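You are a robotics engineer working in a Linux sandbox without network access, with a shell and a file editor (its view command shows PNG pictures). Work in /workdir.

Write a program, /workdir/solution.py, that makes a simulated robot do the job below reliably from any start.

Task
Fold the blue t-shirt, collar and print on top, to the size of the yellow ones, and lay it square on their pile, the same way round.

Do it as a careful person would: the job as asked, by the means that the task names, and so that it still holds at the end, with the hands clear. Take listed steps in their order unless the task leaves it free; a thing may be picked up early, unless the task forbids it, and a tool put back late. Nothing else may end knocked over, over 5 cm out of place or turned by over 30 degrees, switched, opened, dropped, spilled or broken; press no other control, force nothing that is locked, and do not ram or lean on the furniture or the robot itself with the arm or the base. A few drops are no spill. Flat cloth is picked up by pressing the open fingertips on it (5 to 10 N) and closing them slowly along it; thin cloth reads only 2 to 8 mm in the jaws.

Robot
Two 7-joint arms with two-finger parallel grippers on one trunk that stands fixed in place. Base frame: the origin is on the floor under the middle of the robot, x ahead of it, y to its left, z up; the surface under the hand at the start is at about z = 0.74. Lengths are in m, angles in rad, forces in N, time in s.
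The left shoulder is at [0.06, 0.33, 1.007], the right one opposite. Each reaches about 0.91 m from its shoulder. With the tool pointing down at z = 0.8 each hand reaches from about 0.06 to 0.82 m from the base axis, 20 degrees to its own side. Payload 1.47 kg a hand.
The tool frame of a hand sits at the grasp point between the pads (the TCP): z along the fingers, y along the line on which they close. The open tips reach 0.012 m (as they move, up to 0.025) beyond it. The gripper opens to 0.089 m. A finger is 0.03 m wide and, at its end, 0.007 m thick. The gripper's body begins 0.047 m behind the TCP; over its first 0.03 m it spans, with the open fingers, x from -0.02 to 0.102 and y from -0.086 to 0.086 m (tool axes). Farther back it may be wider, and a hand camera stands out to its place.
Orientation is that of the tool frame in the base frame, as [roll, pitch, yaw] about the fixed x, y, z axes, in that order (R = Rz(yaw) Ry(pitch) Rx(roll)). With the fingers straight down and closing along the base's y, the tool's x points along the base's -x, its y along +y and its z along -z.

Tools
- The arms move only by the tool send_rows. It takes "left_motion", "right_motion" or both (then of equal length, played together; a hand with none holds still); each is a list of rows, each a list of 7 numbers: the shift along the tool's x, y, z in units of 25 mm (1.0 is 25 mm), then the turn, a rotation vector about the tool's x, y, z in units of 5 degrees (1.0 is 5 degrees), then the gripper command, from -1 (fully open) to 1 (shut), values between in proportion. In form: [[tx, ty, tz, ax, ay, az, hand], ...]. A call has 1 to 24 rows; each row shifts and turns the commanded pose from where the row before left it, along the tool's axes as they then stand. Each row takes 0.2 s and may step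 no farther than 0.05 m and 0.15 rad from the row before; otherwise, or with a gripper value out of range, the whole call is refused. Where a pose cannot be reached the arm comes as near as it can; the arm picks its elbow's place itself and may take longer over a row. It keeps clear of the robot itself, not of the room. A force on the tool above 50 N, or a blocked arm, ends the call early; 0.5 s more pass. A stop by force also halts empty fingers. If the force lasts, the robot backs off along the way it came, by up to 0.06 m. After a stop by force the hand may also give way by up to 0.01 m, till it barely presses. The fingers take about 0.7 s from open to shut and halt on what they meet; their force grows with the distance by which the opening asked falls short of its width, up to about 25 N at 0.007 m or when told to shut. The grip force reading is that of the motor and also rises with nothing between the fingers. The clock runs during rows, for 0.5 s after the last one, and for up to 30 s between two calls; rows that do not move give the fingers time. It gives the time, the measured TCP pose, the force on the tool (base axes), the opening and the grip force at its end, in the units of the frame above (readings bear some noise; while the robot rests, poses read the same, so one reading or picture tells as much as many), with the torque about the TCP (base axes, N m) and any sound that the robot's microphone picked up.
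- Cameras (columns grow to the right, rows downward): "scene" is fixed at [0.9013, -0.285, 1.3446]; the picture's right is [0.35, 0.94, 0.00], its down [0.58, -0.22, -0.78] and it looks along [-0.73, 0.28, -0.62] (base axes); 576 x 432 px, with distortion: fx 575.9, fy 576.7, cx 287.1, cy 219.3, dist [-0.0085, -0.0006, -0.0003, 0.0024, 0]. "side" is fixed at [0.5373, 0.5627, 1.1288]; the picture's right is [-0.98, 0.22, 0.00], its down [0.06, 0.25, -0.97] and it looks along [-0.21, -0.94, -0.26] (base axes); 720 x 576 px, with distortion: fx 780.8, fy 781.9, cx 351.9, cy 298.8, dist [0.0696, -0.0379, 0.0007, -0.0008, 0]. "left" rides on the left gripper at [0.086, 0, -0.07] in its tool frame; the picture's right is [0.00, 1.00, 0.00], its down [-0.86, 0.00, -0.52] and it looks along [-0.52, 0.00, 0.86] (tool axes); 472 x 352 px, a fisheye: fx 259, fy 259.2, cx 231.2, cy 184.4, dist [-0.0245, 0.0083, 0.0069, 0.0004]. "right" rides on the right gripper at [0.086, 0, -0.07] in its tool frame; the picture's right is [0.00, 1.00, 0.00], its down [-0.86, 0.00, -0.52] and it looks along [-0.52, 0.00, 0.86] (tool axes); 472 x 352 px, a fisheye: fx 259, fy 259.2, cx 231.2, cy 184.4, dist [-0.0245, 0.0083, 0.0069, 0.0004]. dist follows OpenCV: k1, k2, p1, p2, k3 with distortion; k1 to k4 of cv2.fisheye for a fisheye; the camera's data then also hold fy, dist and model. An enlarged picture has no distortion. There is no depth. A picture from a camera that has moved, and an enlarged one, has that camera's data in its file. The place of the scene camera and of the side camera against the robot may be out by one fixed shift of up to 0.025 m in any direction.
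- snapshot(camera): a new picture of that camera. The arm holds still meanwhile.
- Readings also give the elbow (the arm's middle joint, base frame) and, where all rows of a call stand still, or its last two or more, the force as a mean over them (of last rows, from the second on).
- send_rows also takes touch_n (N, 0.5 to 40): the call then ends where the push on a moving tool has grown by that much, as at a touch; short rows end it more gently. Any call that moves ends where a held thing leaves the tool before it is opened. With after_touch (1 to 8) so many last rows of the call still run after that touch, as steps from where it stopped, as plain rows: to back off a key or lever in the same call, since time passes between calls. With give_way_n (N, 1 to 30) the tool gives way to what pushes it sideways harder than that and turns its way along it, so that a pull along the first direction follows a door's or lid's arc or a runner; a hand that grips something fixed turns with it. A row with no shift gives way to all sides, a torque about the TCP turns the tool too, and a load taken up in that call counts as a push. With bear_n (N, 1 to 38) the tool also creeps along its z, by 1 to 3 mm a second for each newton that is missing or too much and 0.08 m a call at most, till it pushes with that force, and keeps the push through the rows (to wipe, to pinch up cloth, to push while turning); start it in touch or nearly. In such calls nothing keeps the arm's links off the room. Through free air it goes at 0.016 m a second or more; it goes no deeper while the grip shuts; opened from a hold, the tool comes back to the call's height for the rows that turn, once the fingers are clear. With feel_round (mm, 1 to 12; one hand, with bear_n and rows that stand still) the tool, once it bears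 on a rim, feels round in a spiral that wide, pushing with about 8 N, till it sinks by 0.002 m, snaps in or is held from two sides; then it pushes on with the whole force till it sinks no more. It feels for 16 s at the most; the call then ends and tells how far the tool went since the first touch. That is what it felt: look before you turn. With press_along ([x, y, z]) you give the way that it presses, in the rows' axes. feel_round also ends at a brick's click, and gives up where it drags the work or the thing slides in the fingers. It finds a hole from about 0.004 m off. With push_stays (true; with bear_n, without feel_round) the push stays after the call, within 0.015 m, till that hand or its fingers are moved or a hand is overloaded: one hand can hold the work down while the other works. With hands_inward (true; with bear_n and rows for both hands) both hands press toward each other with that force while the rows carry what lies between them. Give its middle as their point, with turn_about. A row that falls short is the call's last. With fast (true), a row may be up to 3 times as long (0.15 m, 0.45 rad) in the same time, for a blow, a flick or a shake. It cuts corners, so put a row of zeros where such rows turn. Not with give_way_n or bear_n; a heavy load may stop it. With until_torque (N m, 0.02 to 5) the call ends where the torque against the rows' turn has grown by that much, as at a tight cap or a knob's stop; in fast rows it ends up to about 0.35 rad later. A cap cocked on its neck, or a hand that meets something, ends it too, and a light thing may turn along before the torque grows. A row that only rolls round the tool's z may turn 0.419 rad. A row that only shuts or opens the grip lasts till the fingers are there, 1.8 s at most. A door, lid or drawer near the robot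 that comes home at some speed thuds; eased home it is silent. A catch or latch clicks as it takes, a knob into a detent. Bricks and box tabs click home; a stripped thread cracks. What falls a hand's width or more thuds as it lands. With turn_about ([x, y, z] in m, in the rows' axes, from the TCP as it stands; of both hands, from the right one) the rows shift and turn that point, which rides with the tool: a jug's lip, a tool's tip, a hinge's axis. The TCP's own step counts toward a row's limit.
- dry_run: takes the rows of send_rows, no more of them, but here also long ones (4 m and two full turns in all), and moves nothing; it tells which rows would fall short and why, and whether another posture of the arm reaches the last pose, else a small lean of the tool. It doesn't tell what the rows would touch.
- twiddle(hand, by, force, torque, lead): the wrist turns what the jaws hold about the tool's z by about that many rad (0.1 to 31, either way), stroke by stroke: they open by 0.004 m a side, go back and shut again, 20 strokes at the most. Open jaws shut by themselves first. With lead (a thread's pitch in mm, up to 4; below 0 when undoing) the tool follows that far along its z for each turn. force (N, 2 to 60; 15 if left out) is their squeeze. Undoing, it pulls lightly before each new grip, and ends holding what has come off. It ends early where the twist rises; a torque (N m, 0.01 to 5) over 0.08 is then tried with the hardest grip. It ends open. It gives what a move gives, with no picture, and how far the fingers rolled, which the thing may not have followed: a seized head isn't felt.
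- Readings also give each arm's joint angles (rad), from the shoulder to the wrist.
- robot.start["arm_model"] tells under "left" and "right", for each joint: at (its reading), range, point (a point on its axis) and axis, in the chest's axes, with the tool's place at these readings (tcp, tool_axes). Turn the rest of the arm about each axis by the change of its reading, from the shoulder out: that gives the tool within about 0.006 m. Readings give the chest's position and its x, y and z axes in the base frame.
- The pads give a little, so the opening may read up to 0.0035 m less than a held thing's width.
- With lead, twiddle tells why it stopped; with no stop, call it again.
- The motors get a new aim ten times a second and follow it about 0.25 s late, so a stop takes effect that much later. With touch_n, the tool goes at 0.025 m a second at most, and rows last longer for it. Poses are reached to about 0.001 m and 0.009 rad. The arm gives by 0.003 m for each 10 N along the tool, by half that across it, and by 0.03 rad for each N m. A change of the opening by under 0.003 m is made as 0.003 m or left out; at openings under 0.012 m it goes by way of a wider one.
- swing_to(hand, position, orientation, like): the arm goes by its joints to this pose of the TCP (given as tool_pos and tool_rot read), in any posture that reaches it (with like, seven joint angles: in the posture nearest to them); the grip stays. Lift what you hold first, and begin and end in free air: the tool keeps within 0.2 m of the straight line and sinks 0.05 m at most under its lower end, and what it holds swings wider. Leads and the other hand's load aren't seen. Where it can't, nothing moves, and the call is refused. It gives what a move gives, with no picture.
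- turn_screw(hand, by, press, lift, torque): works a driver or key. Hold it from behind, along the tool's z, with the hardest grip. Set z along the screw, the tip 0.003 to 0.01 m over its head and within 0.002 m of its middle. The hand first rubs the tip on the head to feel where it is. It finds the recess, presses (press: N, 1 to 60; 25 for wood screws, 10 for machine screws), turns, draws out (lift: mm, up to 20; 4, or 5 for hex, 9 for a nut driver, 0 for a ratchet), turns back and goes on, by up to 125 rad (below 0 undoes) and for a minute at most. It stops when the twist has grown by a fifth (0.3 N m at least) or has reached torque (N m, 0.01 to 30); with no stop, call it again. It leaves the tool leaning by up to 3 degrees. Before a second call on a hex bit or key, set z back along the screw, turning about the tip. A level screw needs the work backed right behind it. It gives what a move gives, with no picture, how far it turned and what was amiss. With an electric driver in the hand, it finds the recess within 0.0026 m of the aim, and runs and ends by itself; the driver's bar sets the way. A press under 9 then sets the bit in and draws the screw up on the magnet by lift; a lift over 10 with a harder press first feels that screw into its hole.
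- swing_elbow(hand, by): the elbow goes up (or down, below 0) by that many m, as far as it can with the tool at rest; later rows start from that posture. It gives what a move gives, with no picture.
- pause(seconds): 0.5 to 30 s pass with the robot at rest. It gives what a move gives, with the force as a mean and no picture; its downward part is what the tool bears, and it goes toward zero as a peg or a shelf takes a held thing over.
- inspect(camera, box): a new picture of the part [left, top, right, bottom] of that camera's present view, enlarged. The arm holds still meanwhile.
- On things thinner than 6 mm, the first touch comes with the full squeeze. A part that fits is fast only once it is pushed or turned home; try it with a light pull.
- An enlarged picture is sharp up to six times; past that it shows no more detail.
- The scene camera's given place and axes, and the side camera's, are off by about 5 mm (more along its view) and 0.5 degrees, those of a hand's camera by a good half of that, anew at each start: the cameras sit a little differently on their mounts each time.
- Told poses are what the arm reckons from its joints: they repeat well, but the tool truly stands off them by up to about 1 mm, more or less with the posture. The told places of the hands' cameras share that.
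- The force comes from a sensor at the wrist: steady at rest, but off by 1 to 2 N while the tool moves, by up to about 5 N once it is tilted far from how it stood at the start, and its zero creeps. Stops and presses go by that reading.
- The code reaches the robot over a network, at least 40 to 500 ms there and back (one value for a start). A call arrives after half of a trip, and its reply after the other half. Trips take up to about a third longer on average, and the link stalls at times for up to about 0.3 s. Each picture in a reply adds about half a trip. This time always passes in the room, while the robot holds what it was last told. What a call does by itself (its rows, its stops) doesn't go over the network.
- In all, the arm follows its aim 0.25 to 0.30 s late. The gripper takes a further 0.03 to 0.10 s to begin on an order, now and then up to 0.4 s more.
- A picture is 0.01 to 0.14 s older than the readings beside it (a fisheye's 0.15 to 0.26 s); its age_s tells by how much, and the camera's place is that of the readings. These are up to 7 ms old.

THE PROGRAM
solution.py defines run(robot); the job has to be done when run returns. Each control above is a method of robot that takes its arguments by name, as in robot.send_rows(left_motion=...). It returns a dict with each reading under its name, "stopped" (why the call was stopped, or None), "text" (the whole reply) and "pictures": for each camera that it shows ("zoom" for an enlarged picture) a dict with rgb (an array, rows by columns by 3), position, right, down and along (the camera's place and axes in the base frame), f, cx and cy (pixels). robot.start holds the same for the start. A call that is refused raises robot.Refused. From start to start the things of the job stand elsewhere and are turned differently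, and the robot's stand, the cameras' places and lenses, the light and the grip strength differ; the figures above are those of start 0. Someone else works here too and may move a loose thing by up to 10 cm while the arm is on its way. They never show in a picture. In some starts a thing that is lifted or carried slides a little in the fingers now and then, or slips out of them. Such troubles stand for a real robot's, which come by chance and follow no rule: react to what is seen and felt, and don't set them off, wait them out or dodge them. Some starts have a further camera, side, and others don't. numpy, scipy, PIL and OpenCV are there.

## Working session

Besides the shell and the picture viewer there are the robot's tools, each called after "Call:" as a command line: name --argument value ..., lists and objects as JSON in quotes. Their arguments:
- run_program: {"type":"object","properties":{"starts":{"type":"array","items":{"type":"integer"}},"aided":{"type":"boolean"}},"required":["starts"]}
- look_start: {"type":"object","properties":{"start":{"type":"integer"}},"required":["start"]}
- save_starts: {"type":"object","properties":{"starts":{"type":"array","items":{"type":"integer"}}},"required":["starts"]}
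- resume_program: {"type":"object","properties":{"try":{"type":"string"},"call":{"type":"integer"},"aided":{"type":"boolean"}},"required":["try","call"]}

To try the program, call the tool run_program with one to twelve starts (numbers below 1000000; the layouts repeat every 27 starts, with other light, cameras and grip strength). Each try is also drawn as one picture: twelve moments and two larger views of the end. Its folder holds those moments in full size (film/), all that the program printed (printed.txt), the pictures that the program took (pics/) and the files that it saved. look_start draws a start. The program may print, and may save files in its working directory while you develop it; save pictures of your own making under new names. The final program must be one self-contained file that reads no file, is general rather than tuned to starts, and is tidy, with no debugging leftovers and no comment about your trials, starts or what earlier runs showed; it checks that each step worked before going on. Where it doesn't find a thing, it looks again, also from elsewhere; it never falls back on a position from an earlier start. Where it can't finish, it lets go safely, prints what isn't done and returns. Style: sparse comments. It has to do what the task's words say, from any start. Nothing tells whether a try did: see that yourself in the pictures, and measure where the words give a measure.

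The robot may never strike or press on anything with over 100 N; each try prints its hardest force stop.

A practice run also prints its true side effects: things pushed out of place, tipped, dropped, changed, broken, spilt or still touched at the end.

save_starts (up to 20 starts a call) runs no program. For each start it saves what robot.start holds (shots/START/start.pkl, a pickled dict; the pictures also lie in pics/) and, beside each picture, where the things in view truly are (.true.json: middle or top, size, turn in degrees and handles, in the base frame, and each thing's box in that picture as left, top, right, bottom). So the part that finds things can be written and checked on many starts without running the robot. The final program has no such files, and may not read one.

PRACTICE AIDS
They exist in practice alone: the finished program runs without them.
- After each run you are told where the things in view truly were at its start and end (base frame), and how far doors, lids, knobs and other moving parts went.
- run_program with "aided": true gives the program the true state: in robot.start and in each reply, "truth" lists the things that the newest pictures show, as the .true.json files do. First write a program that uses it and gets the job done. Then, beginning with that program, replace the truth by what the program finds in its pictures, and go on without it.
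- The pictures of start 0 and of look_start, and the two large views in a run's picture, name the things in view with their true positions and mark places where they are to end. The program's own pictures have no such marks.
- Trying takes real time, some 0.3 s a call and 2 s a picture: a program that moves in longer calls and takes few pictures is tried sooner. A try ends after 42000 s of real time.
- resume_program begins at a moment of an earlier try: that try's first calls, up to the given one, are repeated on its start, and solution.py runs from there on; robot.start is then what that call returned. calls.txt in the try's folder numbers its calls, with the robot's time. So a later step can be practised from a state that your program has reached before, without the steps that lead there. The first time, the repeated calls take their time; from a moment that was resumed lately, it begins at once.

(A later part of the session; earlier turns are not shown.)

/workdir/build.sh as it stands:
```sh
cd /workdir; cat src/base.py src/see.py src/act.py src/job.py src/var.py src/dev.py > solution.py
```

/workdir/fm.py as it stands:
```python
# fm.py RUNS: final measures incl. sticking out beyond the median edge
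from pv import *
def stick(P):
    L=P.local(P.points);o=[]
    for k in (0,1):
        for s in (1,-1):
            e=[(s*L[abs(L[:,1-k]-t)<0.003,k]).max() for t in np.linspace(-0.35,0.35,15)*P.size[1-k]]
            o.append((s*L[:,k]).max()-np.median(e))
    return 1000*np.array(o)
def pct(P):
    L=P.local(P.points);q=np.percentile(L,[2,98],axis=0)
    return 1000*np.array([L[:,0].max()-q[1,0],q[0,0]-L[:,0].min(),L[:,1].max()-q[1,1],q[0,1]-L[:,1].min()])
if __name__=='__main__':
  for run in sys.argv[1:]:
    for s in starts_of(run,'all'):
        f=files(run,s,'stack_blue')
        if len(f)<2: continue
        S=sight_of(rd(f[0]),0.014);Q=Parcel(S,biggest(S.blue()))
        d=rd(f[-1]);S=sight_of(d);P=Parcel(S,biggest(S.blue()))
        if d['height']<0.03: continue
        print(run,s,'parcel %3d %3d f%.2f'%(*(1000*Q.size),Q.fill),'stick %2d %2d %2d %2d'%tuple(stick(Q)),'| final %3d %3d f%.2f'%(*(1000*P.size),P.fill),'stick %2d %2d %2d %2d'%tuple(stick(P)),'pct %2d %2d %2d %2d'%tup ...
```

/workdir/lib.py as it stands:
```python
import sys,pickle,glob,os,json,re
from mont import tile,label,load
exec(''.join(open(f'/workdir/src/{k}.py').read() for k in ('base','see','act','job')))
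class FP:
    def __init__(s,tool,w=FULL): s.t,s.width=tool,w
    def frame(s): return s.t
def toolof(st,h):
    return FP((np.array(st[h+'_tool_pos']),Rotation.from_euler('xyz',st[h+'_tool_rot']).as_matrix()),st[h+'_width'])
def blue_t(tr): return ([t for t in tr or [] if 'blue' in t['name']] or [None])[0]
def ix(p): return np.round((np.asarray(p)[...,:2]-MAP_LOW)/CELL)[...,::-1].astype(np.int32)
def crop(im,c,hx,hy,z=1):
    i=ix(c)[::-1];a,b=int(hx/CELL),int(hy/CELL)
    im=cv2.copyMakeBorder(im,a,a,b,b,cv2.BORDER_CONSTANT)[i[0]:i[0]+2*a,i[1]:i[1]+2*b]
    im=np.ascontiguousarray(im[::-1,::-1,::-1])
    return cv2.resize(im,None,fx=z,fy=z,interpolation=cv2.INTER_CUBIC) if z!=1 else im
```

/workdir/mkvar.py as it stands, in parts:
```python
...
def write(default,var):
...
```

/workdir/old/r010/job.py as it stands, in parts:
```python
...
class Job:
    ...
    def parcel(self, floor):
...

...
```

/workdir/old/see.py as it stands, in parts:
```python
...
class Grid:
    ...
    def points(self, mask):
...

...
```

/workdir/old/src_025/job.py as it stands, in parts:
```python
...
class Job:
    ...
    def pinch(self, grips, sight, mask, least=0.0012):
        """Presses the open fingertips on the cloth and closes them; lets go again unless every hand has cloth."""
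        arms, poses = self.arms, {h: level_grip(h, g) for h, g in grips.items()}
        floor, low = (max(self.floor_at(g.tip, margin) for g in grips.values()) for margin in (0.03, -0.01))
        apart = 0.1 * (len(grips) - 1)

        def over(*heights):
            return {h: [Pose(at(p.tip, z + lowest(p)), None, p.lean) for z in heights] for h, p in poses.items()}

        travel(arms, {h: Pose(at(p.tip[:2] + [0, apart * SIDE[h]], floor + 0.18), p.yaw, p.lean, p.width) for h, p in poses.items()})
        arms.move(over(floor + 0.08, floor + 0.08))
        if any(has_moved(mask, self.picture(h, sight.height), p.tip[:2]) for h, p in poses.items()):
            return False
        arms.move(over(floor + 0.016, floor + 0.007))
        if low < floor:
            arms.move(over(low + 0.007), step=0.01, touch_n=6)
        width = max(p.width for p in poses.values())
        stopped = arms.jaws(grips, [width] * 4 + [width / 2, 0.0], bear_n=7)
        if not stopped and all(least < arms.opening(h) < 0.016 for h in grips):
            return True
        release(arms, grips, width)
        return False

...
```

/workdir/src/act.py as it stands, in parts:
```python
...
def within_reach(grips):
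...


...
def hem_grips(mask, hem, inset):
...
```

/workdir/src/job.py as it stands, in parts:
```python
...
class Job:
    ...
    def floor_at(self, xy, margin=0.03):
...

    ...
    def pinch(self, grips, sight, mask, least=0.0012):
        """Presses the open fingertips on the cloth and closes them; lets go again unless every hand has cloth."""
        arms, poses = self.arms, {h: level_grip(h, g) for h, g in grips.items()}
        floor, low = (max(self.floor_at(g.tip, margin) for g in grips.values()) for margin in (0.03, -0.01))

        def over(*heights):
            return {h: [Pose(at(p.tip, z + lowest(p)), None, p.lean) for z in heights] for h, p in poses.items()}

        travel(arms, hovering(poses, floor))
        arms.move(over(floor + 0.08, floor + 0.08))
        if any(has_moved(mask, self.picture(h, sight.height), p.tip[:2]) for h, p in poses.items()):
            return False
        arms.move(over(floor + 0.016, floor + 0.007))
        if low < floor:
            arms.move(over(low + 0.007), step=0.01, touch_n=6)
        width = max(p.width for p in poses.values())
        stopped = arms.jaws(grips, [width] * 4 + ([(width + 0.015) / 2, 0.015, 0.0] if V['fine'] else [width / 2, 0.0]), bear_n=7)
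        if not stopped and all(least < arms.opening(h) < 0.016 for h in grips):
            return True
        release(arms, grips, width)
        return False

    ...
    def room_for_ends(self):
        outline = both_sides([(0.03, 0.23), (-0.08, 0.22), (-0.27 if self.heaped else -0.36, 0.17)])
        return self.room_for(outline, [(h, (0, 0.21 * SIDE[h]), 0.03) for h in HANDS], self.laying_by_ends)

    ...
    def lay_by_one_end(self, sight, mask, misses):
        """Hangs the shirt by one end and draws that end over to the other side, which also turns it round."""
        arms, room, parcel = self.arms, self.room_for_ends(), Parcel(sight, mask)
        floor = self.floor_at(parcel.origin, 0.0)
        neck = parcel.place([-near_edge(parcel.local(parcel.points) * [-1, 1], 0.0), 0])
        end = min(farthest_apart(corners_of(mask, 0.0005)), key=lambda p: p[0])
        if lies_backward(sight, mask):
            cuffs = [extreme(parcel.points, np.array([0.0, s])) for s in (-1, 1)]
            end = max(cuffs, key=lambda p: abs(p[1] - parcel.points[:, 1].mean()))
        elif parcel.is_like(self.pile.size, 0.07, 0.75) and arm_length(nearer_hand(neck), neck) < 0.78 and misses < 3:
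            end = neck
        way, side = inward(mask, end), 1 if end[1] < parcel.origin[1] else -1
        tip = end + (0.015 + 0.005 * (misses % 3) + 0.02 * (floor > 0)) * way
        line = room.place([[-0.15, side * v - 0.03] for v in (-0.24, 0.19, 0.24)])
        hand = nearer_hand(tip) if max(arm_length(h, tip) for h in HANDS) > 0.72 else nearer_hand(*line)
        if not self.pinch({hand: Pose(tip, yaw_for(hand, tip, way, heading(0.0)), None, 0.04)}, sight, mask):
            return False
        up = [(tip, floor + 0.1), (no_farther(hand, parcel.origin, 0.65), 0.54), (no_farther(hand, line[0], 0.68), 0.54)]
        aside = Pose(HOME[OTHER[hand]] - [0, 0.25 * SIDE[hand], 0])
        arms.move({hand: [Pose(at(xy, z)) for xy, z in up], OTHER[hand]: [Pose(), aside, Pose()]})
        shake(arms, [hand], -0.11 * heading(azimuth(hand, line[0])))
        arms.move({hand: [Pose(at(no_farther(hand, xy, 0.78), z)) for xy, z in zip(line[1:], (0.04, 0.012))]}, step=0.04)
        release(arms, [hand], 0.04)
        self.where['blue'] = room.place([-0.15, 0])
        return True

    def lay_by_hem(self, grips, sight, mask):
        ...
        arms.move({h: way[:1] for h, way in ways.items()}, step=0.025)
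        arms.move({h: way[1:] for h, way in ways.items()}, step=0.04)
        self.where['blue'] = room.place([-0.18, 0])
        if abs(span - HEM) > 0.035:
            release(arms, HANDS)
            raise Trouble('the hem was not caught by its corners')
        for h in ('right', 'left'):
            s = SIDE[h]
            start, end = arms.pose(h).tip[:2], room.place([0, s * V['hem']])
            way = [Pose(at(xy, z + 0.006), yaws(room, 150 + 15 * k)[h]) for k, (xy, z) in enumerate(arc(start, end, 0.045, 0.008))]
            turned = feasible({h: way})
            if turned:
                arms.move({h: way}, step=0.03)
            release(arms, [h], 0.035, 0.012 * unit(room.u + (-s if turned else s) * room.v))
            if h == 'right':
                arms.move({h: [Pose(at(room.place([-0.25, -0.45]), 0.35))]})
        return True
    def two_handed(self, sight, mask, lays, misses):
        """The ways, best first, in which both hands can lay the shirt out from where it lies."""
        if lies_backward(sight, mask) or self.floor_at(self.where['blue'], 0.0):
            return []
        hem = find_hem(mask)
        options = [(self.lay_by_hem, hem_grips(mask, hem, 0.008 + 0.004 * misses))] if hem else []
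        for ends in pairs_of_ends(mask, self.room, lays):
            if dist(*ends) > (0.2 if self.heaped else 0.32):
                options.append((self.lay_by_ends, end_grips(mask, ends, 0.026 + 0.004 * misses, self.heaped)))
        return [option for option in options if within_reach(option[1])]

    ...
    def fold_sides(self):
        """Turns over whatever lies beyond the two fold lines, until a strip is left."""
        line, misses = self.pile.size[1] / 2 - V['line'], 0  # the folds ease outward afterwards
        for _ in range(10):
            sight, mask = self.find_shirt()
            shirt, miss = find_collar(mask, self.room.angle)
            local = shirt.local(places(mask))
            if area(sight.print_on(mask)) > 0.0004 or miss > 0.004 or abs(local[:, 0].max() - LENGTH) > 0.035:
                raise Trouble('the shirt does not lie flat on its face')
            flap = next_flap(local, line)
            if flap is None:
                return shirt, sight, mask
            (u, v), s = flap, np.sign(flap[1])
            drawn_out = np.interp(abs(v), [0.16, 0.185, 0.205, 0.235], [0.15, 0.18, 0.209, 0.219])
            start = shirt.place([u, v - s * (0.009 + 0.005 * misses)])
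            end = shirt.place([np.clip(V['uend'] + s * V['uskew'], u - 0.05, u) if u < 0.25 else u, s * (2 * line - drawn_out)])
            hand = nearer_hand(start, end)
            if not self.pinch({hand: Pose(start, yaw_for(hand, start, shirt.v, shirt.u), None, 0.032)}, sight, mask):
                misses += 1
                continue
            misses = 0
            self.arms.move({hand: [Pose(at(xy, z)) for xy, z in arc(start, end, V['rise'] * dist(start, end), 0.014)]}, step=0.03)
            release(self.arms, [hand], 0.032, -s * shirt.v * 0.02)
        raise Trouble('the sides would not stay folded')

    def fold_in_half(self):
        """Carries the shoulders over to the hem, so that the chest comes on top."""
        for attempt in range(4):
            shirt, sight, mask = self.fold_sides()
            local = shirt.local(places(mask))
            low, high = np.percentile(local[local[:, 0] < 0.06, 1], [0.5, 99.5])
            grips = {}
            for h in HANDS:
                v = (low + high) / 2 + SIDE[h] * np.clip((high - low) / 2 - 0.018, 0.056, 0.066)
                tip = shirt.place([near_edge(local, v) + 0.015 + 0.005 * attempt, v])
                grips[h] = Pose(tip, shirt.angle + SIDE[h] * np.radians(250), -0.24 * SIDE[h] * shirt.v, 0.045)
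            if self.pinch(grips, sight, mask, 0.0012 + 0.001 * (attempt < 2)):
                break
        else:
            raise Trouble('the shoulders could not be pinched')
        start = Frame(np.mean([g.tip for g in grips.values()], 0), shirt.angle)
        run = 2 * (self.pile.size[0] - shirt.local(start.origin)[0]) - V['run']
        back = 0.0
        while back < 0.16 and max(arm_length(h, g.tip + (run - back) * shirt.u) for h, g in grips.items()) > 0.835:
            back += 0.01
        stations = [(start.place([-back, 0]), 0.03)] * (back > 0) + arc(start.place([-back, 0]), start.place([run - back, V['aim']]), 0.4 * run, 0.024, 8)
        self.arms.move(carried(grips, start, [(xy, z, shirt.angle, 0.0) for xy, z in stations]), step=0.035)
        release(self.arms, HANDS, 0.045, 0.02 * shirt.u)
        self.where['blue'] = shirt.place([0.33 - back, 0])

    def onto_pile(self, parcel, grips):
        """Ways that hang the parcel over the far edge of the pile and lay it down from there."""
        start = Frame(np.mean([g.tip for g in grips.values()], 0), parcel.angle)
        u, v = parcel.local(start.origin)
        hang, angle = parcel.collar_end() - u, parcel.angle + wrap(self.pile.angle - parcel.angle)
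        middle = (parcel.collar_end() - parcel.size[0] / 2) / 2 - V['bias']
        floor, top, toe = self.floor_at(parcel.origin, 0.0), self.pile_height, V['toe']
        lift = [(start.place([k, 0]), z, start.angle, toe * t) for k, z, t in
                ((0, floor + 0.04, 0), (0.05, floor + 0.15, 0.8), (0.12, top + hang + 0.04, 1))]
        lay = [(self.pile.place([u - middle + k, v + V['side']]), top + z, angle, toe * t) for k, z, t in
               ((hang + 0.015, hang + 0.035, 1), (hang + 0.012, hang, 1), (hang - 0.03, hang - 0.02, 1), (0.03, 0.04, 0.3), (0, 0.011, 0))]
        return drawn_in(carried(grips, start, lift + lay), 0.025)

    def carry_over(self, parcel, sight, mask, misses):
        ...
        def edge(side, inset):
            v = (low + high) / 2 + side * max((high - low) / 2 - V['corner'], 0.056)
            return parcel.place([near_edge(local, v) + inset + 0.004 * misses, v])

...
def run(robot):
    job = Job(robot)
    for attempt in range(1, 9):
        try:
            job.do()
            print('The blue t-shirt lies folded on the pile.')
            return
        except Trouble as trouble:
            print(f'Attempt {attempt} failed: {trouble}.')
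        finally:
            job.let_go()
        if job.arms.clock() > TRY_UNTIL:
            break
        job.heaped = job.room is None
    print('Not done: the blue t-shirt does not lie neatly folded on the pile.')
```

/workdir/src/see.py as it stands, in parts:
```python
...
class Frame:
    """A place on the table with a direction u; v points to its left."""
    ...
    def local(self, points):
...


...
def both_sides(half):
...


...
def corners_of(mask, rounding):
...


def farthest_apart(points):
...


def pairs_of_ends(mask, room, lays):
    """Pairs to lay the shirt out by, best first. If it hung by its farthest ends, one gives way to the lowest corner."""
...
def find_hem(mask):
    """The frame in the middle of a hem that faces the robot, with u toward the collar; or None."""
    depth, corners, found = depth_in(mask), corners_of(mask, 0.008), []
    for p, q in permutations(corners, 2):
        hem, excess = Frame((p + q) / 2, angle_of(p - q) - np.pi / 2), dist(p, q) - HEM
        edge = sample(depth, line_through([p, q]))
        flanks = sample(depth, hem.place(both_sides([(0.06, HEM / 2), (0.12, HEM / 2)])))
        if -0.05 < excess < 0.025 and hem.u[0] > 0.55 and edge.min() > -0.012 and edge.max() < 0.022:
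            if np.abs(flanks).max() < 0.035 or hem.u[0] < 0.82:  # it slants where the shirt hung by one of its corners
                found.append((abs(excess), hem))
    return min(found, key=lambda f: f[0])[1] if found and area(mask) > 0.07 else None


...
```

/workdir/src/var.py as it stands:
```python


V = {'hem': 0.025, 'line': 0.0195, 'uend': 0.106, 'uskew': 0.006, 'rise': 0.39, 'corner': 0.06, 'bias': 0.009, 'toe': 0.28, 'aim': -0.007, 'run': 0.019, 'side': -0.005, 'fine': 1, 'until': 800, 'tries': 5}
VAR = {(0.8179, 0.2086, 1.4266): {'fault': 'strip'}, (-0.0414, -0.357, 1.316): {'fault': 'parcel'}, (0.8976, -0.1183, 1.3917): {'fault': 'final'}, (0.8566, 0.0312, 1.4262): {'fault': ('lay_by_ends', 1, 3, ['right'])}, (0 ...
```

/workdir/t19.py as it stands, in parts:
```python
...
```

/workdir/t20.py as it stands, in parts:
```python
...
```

```bash
cd /workdir && cat > t21.py <<'E'
from pv import *
out=[]
for f in sorted(glob.glob('runs/02[0-6]_start*/log.txt')):
    P=None;att=0
    for l in open(f):
        if l.startswith('ATTEMPT'): att=int(l.split()[1])
        m=re.match(r'PILE \[\s*(\S+)\s+(\S+?)\s*\] (\S+)',l)
        if m: P=Frame([float(m[1]),float(m[2])],np.radians(float(m[3])))
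        if l.startswith('PINCH') and P:
            for x,y in re.findall(r"\(\[(\S+), (\S+)\], -?\d+,",l):
                d=(np.abs(P.local([float(x),float(y)]))-[.1145,.0945]).max()
                if d<0.05 and 'carry' not in l: out.append((round(d,3),f.split('/')[1],att,*l.split()[1:3]))
for o in sorted(out): print(*o)
E
python3 t21.py
```

```text
-0.052 025_start198 1 lay_by_one_end True
-0.05 026_start215 1 lay_by_one_end True
-0.049 021_start164 1 shake_out True
-0.049 026_start202 1 lay_by_one_end True
-0.048 021_start182 1 shake_out True
-0.043 025_start191 1 lay_by_one_end True
-0.042 021_start182 1 shake_out False
-0.035 021_start182 1 shake_out False
-0.029 021_start164 1 shake_out True
0.001 025_start190 1 lay_by_ends False
0.004 026_start206 2 lay_by_hem False
0.008 026_start206 2 lay_by_hem False
0.008 026_start206 3 lay_by_ends True
0.012 026_start206 2 lay_by_hem False
0.015 025_start190 1 lay_by_ends True
0.02 025_start192 1 lay_by_ends True
0.021 025_start194 1 lay_by_one_end False
0.021 026_start206 2 lay_by_ends True
0.022 025_start190 1 lay_by_ends True
0.022 025_start194 2 lay_by_ends True
0.023 025_start191 1 lay_by_ends True
0.027 021_start163 0 fold_sides True
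0.028 026_start205 2 lay_by_one_end True
0.029 025_start195 2 lay_by_ends True
0.03 025_start194 1 lay_by_ends True
0.032 025_start192 2 lay_by_ends True
0.032 026_start215 0 lay_by_ends True
0.033 023_start188 0 lay_by_ends True
0.033 026_start199 1 lay_by_ends True
0.033 026_start206 1 lay_by_one_end True
0.034 025_start192 1 lay_by_ends True
0.034 026_start199 1 lay_by_one_end True
0.035 025_start189 1 lay_by_ends True
0.035 026_start201 3 lay_by_ends True
0.037 025_start190 1 lay_by_ends True
0.037 025_start192 2 lay_by_ends True
0.037 025_start196 0 fold_sides True
0.037 026_start199 1 lay_by_one_end True
0.037 026_start199 2 lay_by_ends True
0.038 026_start199 2 lay_by_ends True
0.039 025_start190 1 lay_by_ends True
0.039 025_start193 3 lay_by_ends True
0.04 025_start193 2 lay_by_ends True
0.041 026_start211 3 lay_by_ends True
0.042 026_start199 1 lay_by_one_end True
0.042 026_start202 2 lay_by_one_end True
0.043 025_start189 1 lay_by_ends True
0.043 025_start193 3 lay_by_ends True
0.043 025_start198 2 lay_by_one_end True
0.043 026_start215 1 lay_by_ends True
0.044 026_start199 1 lay_by_ends True
0.044 026_start199 2 lay_by_ends True
0.045 021_start170 1 fold_sides True
0.045 023_start176 0 lay_by_hem True
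0.045 023_start177 0 lay_by_ends True
0.046 021_start170 0 lay_by_hem True
0.046 023_start173 0 lay_by_ends True
0.046 023_start179 0 lay_by_ends True
0.047 026_start205 4 lay_by_ends True
0.048 021_start169 0 fold_sides True
0.048 026_start214 0 fold_sides True
0.049 025_start190 1 lay_by_ends True
0.049 025_start200 0 lay_by_ends True
0.049 026_start199 2 lay_by_ends True
0.05 026_start199 2 lay_by_ends True
0.05 026_start206 0 lay_by_ends True
```

```bash
cd /workdir && cp -r src old/src_026 && python3 - <<'E'
import re
p='src/job.py';s=open(p).read()
def rep(a,b):
    global s
    assert s.count(a)==1,(a,s.count(a))
    s=s.replace(a,b)
rep("[width] * 4 + ([(width + 0.015) / 2, 0.015, 0.0] if V['fine'] else [width / 2, 0.0])","[width] * 4 + [width / 2, 0.0]")
rep("s * V['hem']","s * 0.025")
rep("V['line']","0.021")
rep("V['uend'] + s * V['uskew']","0.106 + s * 0.006")
rep("V['rise']","0.39")
rep("V['run']","0.019")
rep("V['aim']","-0.007")
rep("V['bias']","0.009")
rep("floor, top, toe = self.floor_at(parcel.origin, 0.0), self.pile_height, V['toe']","floor, top, toe = self.floor_at(parcel.origin, 0.0), self.pile_height, 0.28")
rep("v + V['side']","v - 0.005")
rep("V['corner']","0.06")
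rep("""        outline = both_sides([(0.03, 0.23), (-0.08, 0.22), (-0.27 if self.heaped else -0.36, 0.17)])
""","""        outline = both_sides([(0.03, 0.23)] + ([(-0.08, 0.22), (-0.27, 0.17)] if self.heaped else [(-0.22, 0.235), (-0.36, 0.17)]))
""")
rep("end = min(farthest_apart(corners_of(mask, 0.0005)), key=lambda p: p[0])","end = min(farthest_apart(corners_of(mask, 0.0005)), key=lambda p: (self.floor_at(p, 0.02) != floor, p[0]))")
rep("end = max(cuffs, key=lambda p: abs(p[1] - parcel.points[:, 1].mean()))","end = max(cuffs, key=lambda p: (not self.floor_at(p, 0.02), abs(p[1] - parcel.points[:, 1].mean())))")
rep("""        hem = find_hem(mask)
        options = [(self.lay_by_hem, hem_grips(mask, hem, 0.008 + 0.004 * misses))] if hem else []
        for ends in pairs_of_ends(mask, self.room, lays):
""","""        hem = find_hem(mask)
        options = [(self.lay_by_hem, hem_grips(mask, hem, 0.008 + 0.004 * misses))] if hem else []
        for ends in pairs_of_ends(mask, self.room, lays) if lays < 6 else []:
""")
rep("return [option for option in options if within_reach(option[1])]","return [(lay, grips) for lay, grips in options if within_reach(grips) and not any(self.floor_at(g.tip, 0.02) for g in grips.values())]")
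rep("for attempt in range(1, 9):","for attempt in range(1, 11):")
open(p,'w').write(s)
p='src/see.py';s=open(p).read()
rep("edge.min() > -0.012","edge.min() > -0.02")
open(p,'w').write(s)
open('src/var.py','w').write("\n\nV = {'until': 700, 'tries': 4}\nVAR = {}\n")
E
grep -n "V\[" src/{base,see,act,job}.py; sh build.sh; python3 t19.py 2>&1 | tail -15; python3 t20.py 026 201:34 | tail -1; timeout 500 python3 fake5.py 0 7 19 2>&1 | tail -12
```

```text
021 164 p30 lost
021 165 p11 lost
021 166 p17 lost
021 166 p19 lost
021 167 p28 new C- ang -54 area 0.090 reach 1 [-9, -99]
021  0 0 0 0 0 0 0 0 0 0 0 0 0 0
023  0 0 0 0 0 0 0 0 0 0 0
025 190 p29 new HH ang -44 area 0.073 reach 1 [0, -90]
025 190 p49 new HH ang 0 area 0.096 reach 1 [44, -46]
025 191 p31 new HH ang 53 area 0.072 reach 1 [98, 8]
025 191 p37 new HH ang -2 area 0.103 reach 1 [42, -48]
025 192 p41 new C- ang -47 area 0.088 reach 1 [-3, -93]
025 193 p18 new HH ang -1 area 0.103 reach 1 [44, -46]
025 193 p42 new HH ang 49 area 0.078 reach 1 [94, 4]
025  0 0 0 0 0 0 0 0 0 0 1 1 0 0 0 0 0 0 0 0 0 0
  hem [ 0.399 -0.184] True {'left': array([ 0.4114646, -0.0357154]), 'right': array([ 0.4033255 , -0.33425503])}
0 room 0.60 -0.21   0 e0.084 p0.040 ends:l0.0r0.0/25 room 0.70 -0.15   5 e0.063 p0.040 _hem:l0.0r0.0/116 ides:r0.0 ides:r0.0 half:l0.2r0.2/69 over:l0.2r0.2/47 
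7 room 0.75 -0.33  10 e0.059 p0.035 ends:l0.1r0.0/31 room 0.81 -0.20  25 e0.047 p0.019 _hem:l0.0r0.0/103 ides:r0.0 ides:r0.0 half:l0.2r0.2/62 TROUBLE the shirt is not folded square to the size of the others ['do', 'stack'] 
19 room 0.57 0.00   0 e0.084 p0.254 ends:l0.0r0.0/60 room 0.67 0.01   0 e0.064 p0.224 _hem:l0.0r0.0/116 ides:r0.0 ides:l0.0 half:l0.2r0.2/69 over:l0.2r0.2/47 {'over r lean': 1.4}
```

Call:
run_program --starts '[216,217,218,219,220,221,222,223,224,225,226,227]' --aided true

```text
start 216: the program ran to its end; ended at 232 s after 115 calls; force stops 0; side effects: none; picture: runs/027_start216/film.png
truly, at the start (base frame, m): blue t-shirt middle [0.548, -0.095, 0.772], its own corners (two of the hem, then the upper outer ends) [[0.469, -0.101, 0.741], [0.541, -0.092, 0.741], [0.598, -0.194, 0.741], [0.492, -0.019, 0.741]], the middle of its top edge [0.632, -0.117, 0.745], 20% lying open; folded yellow t-shirt middle [0.468, 0.174, 0.771], turned -106.0 degrees; folded yellow t-shirt middle [0.477, 0.175, 0.75], turned -109.0 degrees
truly, at the end (base frame, m): blue t-shirt middle [0.454, 0.181, 0.797], its own corners (two of the hem, then the upper outer ends) [[0.503, 0.163, 0.79], [0.486, 0.133, 0.786], [0.516, 0.233, 0.81], [0.478, 0.159, 0.792]], the middle of its top edge [0.566, 0.148, 0.783], 25% lying open
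The blue t-shirt lies folded on the pile.

start 217: the program ran to its end; ended at 287 s after 119 calls; force stops 0; side effects: none; picture: runs/027_start217/film.png
truly, at the start (base frame, m): blue t-shirt middle [0.587, -0.058, 0.772], its own corners (two of the hem, then the upper outer ends) [[0.509, -0.073, 0.741], [0.58, -0.055, 0.741], [0.649, -0.149, 0.741], [0.522, 0.011, 0.741]], the middle of its top edge [0.673, -0.07, 0.745], 21% lying open; folded yellow t-shirt middle [0.61, 0.265, 0.771], turned -80.0 degrees; folded yellow t-shirt middle [0.621, 0.277, 0.75], turned -83.0 degrees
truly, at the end (base frame, m): blue t-shirt middle [0.596, 0.261, 0.796], its own corners (two of the hem, then the upper outer ends) [[0.654, 0.284, 0.788], [0.655, 0.247, 0.79], [0.627, 0.33, 0.806], [0.613, 0.258, 0.795]], the middle of its top edge [0.717, 0.272, 0.783], 26% lying open
The blue t-shirt lies folded on the pile.

start 218: the program ran to its end; ended at 252 s after 124 calls; force stops 0; side effects: none; picture: runs/027_start218/film.png
truly, at the start (base frame, m): blue t-shirt middle [0.501, 0.045, 0.772], its own corners (two of the hem, then the upper outer ends) [[0.422, 0.044, 0.741], [0.495, 0.049, 0.741], [0.546, -0.056, 0.741], [0.45, 0.125, 0.741]], the middle of its top edge [0.584, 0.019, 0.745], 21% lying open; folded yellow t-shirt middle [0.508, 0.323, 0.771], turned -104.0 degrees; folded yellow t-shirt middle [0.517, 0.323, 0.75], turned -106.0 degrees
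truly, at the end (base frame, m): blue t-shirt middle [0.491, 0.328, 0.796], its own corners (two of the hem, then the upper outer ends) [[0.538, 0.329, 0.789], [0.521, 0.289, 0.788], [0.565, 0.359, 0.801], [0.53, 0.28, 0.796]], the middle of its top edge [0.617, 0.291, 0.783], 28% lying open
The blue t-shirt lies folded on the pile.

start 219: the program ran to its end; ended at 243 s after 115 calls; force stops 0; side effects: none; picture: runs/027_start219/film.png
truly, at the start (base frame, m): blue t-shirt middle [0.47, -0.143, 0.772], its own corners (two of the hem, then the upper outer ends) [[0.392, -0.131, 0.741], [0.464, -0.138, 0.741], [0.497, -0.25, 0.741], [0.433, -0.056, 0.741]], the middle of its top edge [0.547, -0.184, 0.745], 21% lying open; folded yellow t-shirt middle [0.552, 0.112, 0.771], turned -88.0 degrees; folded yellow t-shirt middle [0.562, 0.117, 0.75], turned -91.0 degrees
truly, at the end (base frame, m): blue t-shirt middle [0.536, 0.116, 0.799], its own corners (two of the hem, then the upper outer ends) [[0.598, 0.125, 0.791], [0.608, 0.097, 0.783], [0.57, 0.165, 0.822], [0.523, 0.155, 0.798]], the middle of its top edge [0.64, 0.117, 0.783], 24% lying open
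The blue t-shirt lies folded on the pile.

start 220: the program ran to its end; ended at 254 s after 115 calls; force stops 0; side effects: none; picture: runs/027_start220/film.png
truly, at the start (base frame, m): blue t-shirt middle [0.515, -0.133, 0.772], its own corners (two of the hem, then the upper outer ends) [[0.444, -0.169, 0.741], [0.507, -0.132, 0.741], [0.6, -0.204, 0.741], [0.434, -0.085, 0.741]], the middle of its top edge [0.601, -0.12, 0.745], 21% lying open; folded yellow t-shirt middle [0.558, 0.152, 0.771], turned -88.0 degrees; folded yellow t-shirt middle [0.568, 0.156, 0.75], turned -91.0 degrees
truly, at the end (base frame, m): blue t-shirt middle [0.543, 0.155, 0.795], its own corners (two of the hem, then the upper outer ends) [[0.602, 0.149, 0.788], [0.604, 0.108, 0.787], [0.581, 0.222, 0.805], [0.569, 0.16, 0.792]], the middle of its top edge [0.668, 0.161, 0.783], 28% lying open
The blue t-shirt lies folded on the pile.

start 221: the program ran to its end; ended at 268 s after 125 calls; force stops 0; side effects: none; picture: runs/027_start221/film.png
truly, at the start (base frame, m): blue t-shirt middle [0.529, -0.01, 0.772], its own corners (two of the hem, then the upper outer ends) [[0.45, -0.004, 0.741], [0.523, -0.006, 0.741], [0.564, -0.115, 0.741], [0.486, 0.074, 0.741]], the middle of its top edge [0.609, -0.044, 0.745], 20% lying open; folded yellow t-shirt middle [0.476, 0.31, 0.771], turned -88.0 degrees; folded yellow t-shirt middle [0.487, 0.315, 0.75], turned -90.0 degrees
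truly, at the end (base frame, m): blue t-shirt middle [0.465, 0.31, 0.795], its own corners (two of the hem, then the upper outer ends) [[0.529, 0.318, 0.793], [0.518, 0.293, 0.79], [0.523, 0.348, 0.797], [0.507, 0.307, 0.786]], the middle of its top edge [0.583, 0.31, 0.783], 28% lying open
The blue t-shirt lies folded on the pile.

start 222: the program ran to its end; ended at 256 s after 123 calls; force stops 0; side effects: none; picture: runs/027_start222/film.png
truly, at the start (base frame, m): blue t-shirt middle [0.46, -0.067, 0.772], its own corners (two of the hem, then the upper outer ends) [[0.383, -0.049, 0.741], [0.455, -0.061, 0.741], [0.481, -0.175, 0.741], [0.429, 0.022, 0.741]], the middle of its top edge [0.535, -0.112, 0.745], 21% lying open; folded yellow t-shirt middle [0.427, 0.23, 0.771], turned -114.0 degrees; folded yellow t-shirt middle [0.437, 0.234, 0.75], turned -117.0 degrees
truly, at the end (base frame, m): blue t-shirt middle [0.413, 0.241, 0.795], its own corners (two of the hem, then the upper outer ends) [[0.472, 0.221, 0.789], [0.456, 0.196, 0.787], [0.473, 0.276, 0.803], [0.441, 0.238, 0.792]], the middle of its top edge [0.523, 0.199, 0.783], 27% lying open
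The blue t-shirt lies folded on the pile.

start 223: the program ran to its end; ended at 284 s after 120 calls; force stops 0; side effects: none; picture: runs/027_start223/film.png
truly, at the start (base frame, m): blue t-shirt middle [0.678, -0.233, 0.772], its own corners (two of the hem, then the upper outer ends) [[0.601, -0.252, 0.741], [0.671, -0.231, 0.741], [0.745, -0.321, 0.741], [0.61, -0.168, 0.741]], the middle of its top edge [0.765, -0.24, 0.745], 20% lying open; folded yellow t-shirt middle [0.61, 0.047, 0.771], turned -106.0 degrees; folded yellow t-shirt middle [0.619, 0.047, 0.75], turned -108.0 degrees
truly, at the end (base frame, m): blue t-shirt middle [0.599, 0.052, 0.797], its own corners (two of the hem, then the upper outer ends) [[0.646, 0.01, 0.787], [0.649, -0.005, 0.787], [0.644, 0.1, 0.805], [0.655, 0.021, 0.797]], the middle of its top edge [0.705, 0.015, 0.783], 26% lying open
The blue t-shirt lies folded on the pile.

start 224: the program ran to its end; ended at 257 s after 119 calls; force stops 0; side effects: none; picture: runs/027_start224/film.png
truly, at the start (base frame, m): blue t-shirt middle [0.483, -0.006, 0.772], its own corners (two of the hem, then the upper outer ends) [[0.405, -0.016, 0.741], [0.476, -0.003, 0.741], [0.539, -0.102, 0.741], [0.424, 0.067, 0.741]], the middle of its top edge [0.568, -0.024, 0.745], 20% lying open; folded yellow t-shirt middle [0.496, 0.293, 0.771], turned -72.0 degrees; folded yellow t-shirt middle [0.505, 0.304, 0.75], turned -74.0 degrees
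truly, at the end (base frame, m): blue t-shirt middle [0.488, 0.293, 0.797], its own corners (two of the hem, then the upper outer ends) [[0.536, 0.323, 0.787], [0.544, 0.292, 0.787], [0.513, 0.358, 0.805], [0.496, 0.307, 0.787]], the middle of its top edge [0.596, 0.333, 0.783], 27% lying open
The blue t-shirt lies folded on the pile.

start 225: the program ran to its end; ended at 249 s after 122 calls; force stops 0; side effects: none; picture: runs/027_start225/film.png
truly, at the start (base frame, m): blue t-shirt middle [0.617, -0.005, 0.772], its own corners (two of the hem, then the upper outer ends) [[0.541, 0.019, 0.741], [0.612, 0.001, 0.741], [0.629, -0.115, 0.741], [0.593, 0.086, 0.741]], the middle of its top edge [0.688, -0.056, 0.745], 20% lying open; folded yellow t-shirt middle [0.639, 0.275, 0.771], turned -107.0 degrees; folded yellow t-shirt middle [0.648, 0.277, 0.75], turned -110.0 degrees
truly, at the end (base frame, m): blue t-shirt middle [0.624, 0.285, 0.796], its own corners (two of the hem, then the upper outer ends) [[0.707, 0.293, 0.789], [0.674, 0.26, 0.786], [0.657, 0.285, 0.816], [0.654, 0.249, 0.801]], the middle of its top edge [0.732, 0.243, 0.783], 27% lying open
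The blue t-shirt lies folded on the pile.

start 226: the program ran to its end; ended at 242 s after 116 calls; force stops 0; side effects: none; picture: runs/027_start226/film.png
truly, at the start (base frame, m): blue t-shirt middle [0.574, -0.045, 0.772], its own corners (two of the hem, then the upper outer ends) [[0.497, -0.066, 0.741], [0.567, -0.043, 0.741], [0.643, -0.131, 0.741], [0.504, 0.019, 0.741]], the middle of its top edge [0.661, -0.05, 0.745], 20% lying open; folded yellow t-shirt middle [0.558, 0.194, 0.771], turned -109.0 degrees; folded yellow t-shirt middle [0.567, 0.196, 0.75], turned -112.0 degrees
truly, at the end (base frame, m): blue t-shirt middle [0.537, 0.193, 0.799], its own corners (two of the hem, then the upper outer ends) [[0.602, 0.203, 0.783], [0.578, 0.164, 0.792], [0.599, 0.224, 0.808], [0.538, 0.215, 0.793]], the middle of its top edge [0.636, 0.151, 0.783], 24% lying open
The blue t-shirt lies folded on the pile.

start 227: the program ran to its end; ended at 262 s after 116 calls; force stops 0; side effects: none; picture: runs/027_start227/film.png
truly, at the start (base frame, m): blue t-shirt middle [0.493, -0.186, 0.772], its own corners (two of the hem, then the upper outer ends) [[0.414, -0.178, 0.741], [0.486, -0.181, 0.741], [0.526, -0.291, 0.741], [0.451, -0.101, 0.741]], the middle of its top edge [0.572, -0.222, 0.745], 20% lying open; folded yellow t-shirt middle [0.371, 0.033, 0.771], turned -89.0 degrees; folded yellow t-shirt middle [0.381, 0.037, 0.75], turned -91.0 degrees
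truly, at the end (base frame, m): blue t-shirt middle [0.361, 0.03, 0.796], its own corners (two of the hem, then the upper outer ends) [[0.409, 0.026, 0.789], [0.403, -0.003, 0.792], [0.395, 0.088, 0.807], [0.403, 0.009, 0.792]], the middle of its top edge [0.478, 0.022, 0.783], 26% lying open
The blue t-shirt lies folded on the pile.
```

```bash
cd /workdir && cp solution.py old/sol_027.py && cp -r src old/src_027; python3 ms.py 027; python3 fm.py 027; grep -h CHECK runs/027_start*/log.txt | grep laid | cut -c1-140; python3 pv.py 027 all stack_blue -1 0.15 0.13 6
```

```text
   216( 0) strip 138 151 153 149 141 120 | parcel 238x165 f0.89 152 164 157 | final 228x177 f0.88 a  1 171 173 157 out far -3 near  4 left  2 right-13
   217( 1) strip 159 158 152 155 150 132 | parcel 235x167 f0.92 164 164 163 | final 235x183 f0.88 a  1 180 180 164 out far  3 near  1 left -5 right  1
   218( 2) strip 160 160 154 152 146 132 | parcel 247x168 f0.92 166 164 162 | final 242x186 f0.88 a  3 184 182 163 out far  5 near  8 left  7 right -8
   219( 3) strip 149 163 158 159 156 147 | parcel 225x171 f0.91 156 168 167 | final 215x180 f0.91 a -2 176 176 168 out far-15 near  2 left -4 right -3
   220( 4) strip 146 151 151 150 142 127 | parcel 237x175 f0.89 154 172 169 | final 233x195 f0.88 a  1 176 190 175 out far  3 near  2 left  8 right -1
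   221( 5) strip 156 161 157 151 141 128 | parcel 234x176 f0.91 166 176 172 | final 225x201 f0.88 a -2 201 193 171 out far -6 near  3 left 10 right  2
   222( 6) strip 147 151 149 144 136 122 | parcel 229x176 f0.90 158 176 168 | final 222x187 f0.90 a  3 180 185 166 out far-13 near  8 left  4 right -4
   223( 7) strip 157 159 158 154 144 125 | parcel 232x175 f0.87 158 173 165 | final 226x197 f0.85 a  0 192 187 165 out far -4 near  2 left  9 right -1
   224( 8) strip 153 160 158 153 142 122 | parcel 237x186 f0.87 164 185 171 | final 227x204 f0.86 a  6 200 197 169 out far  9 near -7 left 12 right  3
   225( 9) strip 151 157 163 160 156 138 | parcel 217x178 f0.90 159 170 174 | final 229x187 f0.90 a  1 183 184 176 out far -4 near  2 left 10 right-10
   226(10) strip 139 151 147 141 135 120 | parcel 210x170 f0.89 160 169 154 | final 217x182 f0.88 a  0 178 180 155 out far-21 near  9 left -8 right  2
   227(11) strip 149 159 150 148 145 132 | parcel 234x164 f0.92 155 163 161 | final 227x182 f0.90 a  0 180 176 162 out far  2 near -2 left -5 right -1
027 216 parcel 239 165 f0.90 stick  5  3  1  2 | final 224 174 f0.89 stick  6  1  1  3 pct 11  7  5  7
027 217 parcel 236 167 f0.92 stick  8  1  0  2 | final 234 179 f0.88 stick 11  2  1  1 pct 15  7  5  6
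027 218 parcel 249 168 f0.92 stick  2  3  1  2 | final 238 184 f0.89 stick  3  1  0  4 pct  9  7  5  8
027 219 parcel 225 171 f0.91 stick  5  2  1  2 | final 211 174 f0.91 stick  6  2  2  2 pct 10  8  4  6
027 220 parcel 237 176 f0.89 stick  5  1  1  4 | final 229 191 f0.88 stick  6  2  1  5 pct 11  6  4 11
027 221 parcel 230 179 f0.91 stick  4  1  3  2 | final 224 202 f0.87 stick  5  1  3  6 pct 11  6  8  9
027 222 parcel 232 178 f0.89 stick  5  1  0  5 | final 221 186 f0.90 stick  4  1  1  3 pct  9  7  4  8
027 223 parcel 233 175 f0.87 stick 14  2  1  3 | final 220 196 f0.85 stick  7  2 12  3 pct 11  6 13  7
027 224 parcel 238 187 f0.87 stick 10  1  3  3 | final 226 204 f0.86 stick  7  2  4  4 pct 11  7  9  9
027 225 parcel 219 178 f0.90 stick  2  1  0  8 | final 228 184 f0.90 stick 11  1  1  0 pct 15  7  4  5
027 226 parcel 210 171 f0.89 stick 11  0  5  2 | final 213 179 f0.88 stick  6  1  3  2 pct 10  6  6  6
027 227 parcel 235 164 f0.92 stick  5  1  0  1 | final 225 182 f0.89 stick  6  2  5  2 pct 10  7  7  8
CHECK laid [224. 175.] fill 0.89 up True pile [230. 189.] ('edges', [[-6.0, -5.0], [2.0, -9.0]], 'angle 2.6')
CHECK laid [235. 180.] fill 0.88 up True pile [228. 190.] ('edges', [[1.0, -7.0], [3.0, 0.0]], 'angle 3.1')
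CHECK laid [238. 184.] fill 0.89 up True pile [229. 191.] ('edges', [[2.0, -4.0], [8.0, -1.0]], 'angle 2.7')
CHECK laid [212. 174.] fill 0.91 up True pile [224. 188.] ('edges', [[-14.0, -10.0], [2.0, -4.0]], 'angle 0.0')
CHECK laid [229. 191.] fill 0.88 up True pile [222. 186.] ('edges', [[4.0, 2.0], [6.0, 4.0]], 'angle 4.0')
CHECK laid [225. 203.] fill 0.87 up True pile [228. 188.] ('edges', [[-2.0, 6.0], [-0.0, 8.0]], 'angle 2.5')
CHECK laid [221. 187.] fill 0.90 up True pile [227. 186.] ('edges', [[-8.0, 2.0], [4.0, -0.0]], 'angle 3.5')
CHECK laid [220. 197.] fill 0.85 up True pile [230. 190.] ('edges', [[-7.0, 7.0], [-0.0, -3.0]], 'angle -2.5')
CHECK laid [227. 205.] fill 0.86 up True pile [230. 190.] ('edges', [[5.0, 12.0], [-4.0, 3.0]], 'angle 5.9')
CHECK laid [229. 185.] fill 0.90 up True pile [227. 190.] ('edges', [[-6.0, 1.0], [3.0, -3.0]], 'angle 3.4')
CHECK laid [213. 180.] fill 0.88 up True pile [227. 187.] ('edges', [[-17.0, -15.0], [4.0, 8.0]], 'angle 1.5')
CHECK laid [226. 182.] fill 0.89 up True pile [226. 188.] ('edges', [[0.0, -8.0], [-0.0, 2.0]], 'angle 0.0')
```

View /workdir/v/a.png

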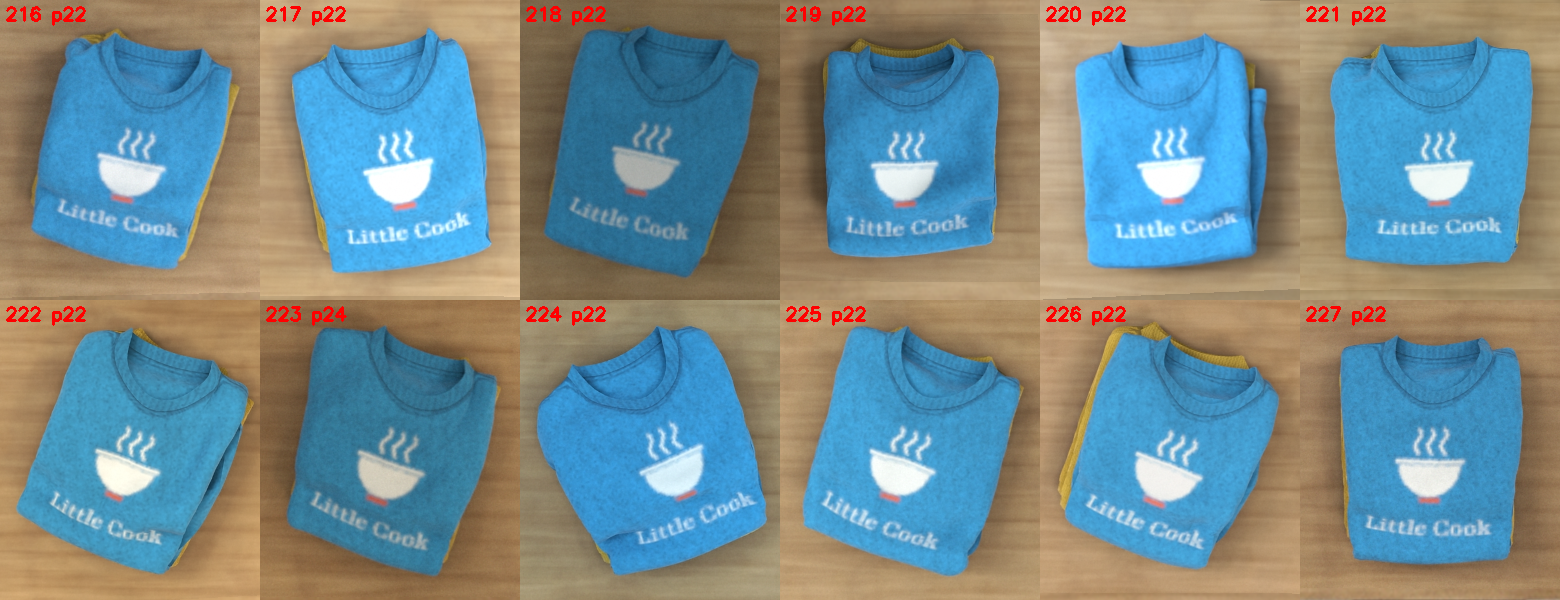

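```bash
cd /workdir; awk 'length>125{print FILENAME":"FNR": "length": "$0}' src/base.py src/see.py src/act.py src/job.py
```

```text
src/see.py:154: 127:         points = tried[:, None, :2] + np.dstack([c * outline[:, 0] - s * outline[:, 1], s * outline[:, 0] + c * outline[:, 1]])
src/act.py:52: 134:     ways = {h: [above, Pose(at(p.tip, 0.08), None, p.lean), p] for (h, p), above in zip(poses.items(), hovering(poses, 0.0).values())}
src/act.py:119: 127:     return {h: [Pose(at(frame.place([u, SIDE[h] * span / 2]), z), yaws and yaws[h]) for u, z, span in stations] for h in HANDS}
src/job.py:158: 131:         outline = both_sides([(0.03, 0.23)] + ([(-0.08, 0.22), (-0.27, 0.17)] if self.heaped else [(-0.22, 0.235), (-0.36, 0.17)]))
src/job.py:216: 145:             legs = [level_pair(room, [(u, z, span)], yaws(room, yaw)) for u, z, yaw in ((-0.445, 0.46, 90), (-0.05, 0.04, 120), (0, 0.015, 135))]
src/job.py:238: 131:             way = [Pose(at(xy, z + 0.006), yaws(room, 150 + 15 * k)[h]) for k, (xy, z) in enumerate(arc(start, end, 0.045, 0.008))]
src/job.py:256: 142:         return [(lay, grips) for lay, grips in options if within_reach(grips) and not any(self.floor_at(g.tip, 0.02) for g in grips.values())]
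src/job.py:319: 152:         stations = [(start.place([-back, 0]), 0.03)] * (back > 0) + arc(start.place([-back, 0]), start.place([run - back, -0.007]), 0.4 * run, 0.024, 8)
src/job.py:334: 139:                ((hang + 0.015, hang + 0.035, 1), (hang + 0.012, hang, 1), (hang - 0.03, hang - 0.02, 1), (0.03, 0.04, 0.3), (0, 0.011, 0))]
src/job.py:350: 138:         grips = {h: Pose(edge(SIDE[h], 0.008), parcel.angle + SIDE[h] * np.radians(255), -0.24 * SIDE[h] * parcel.v, 0.05) for h in HANDS}
```

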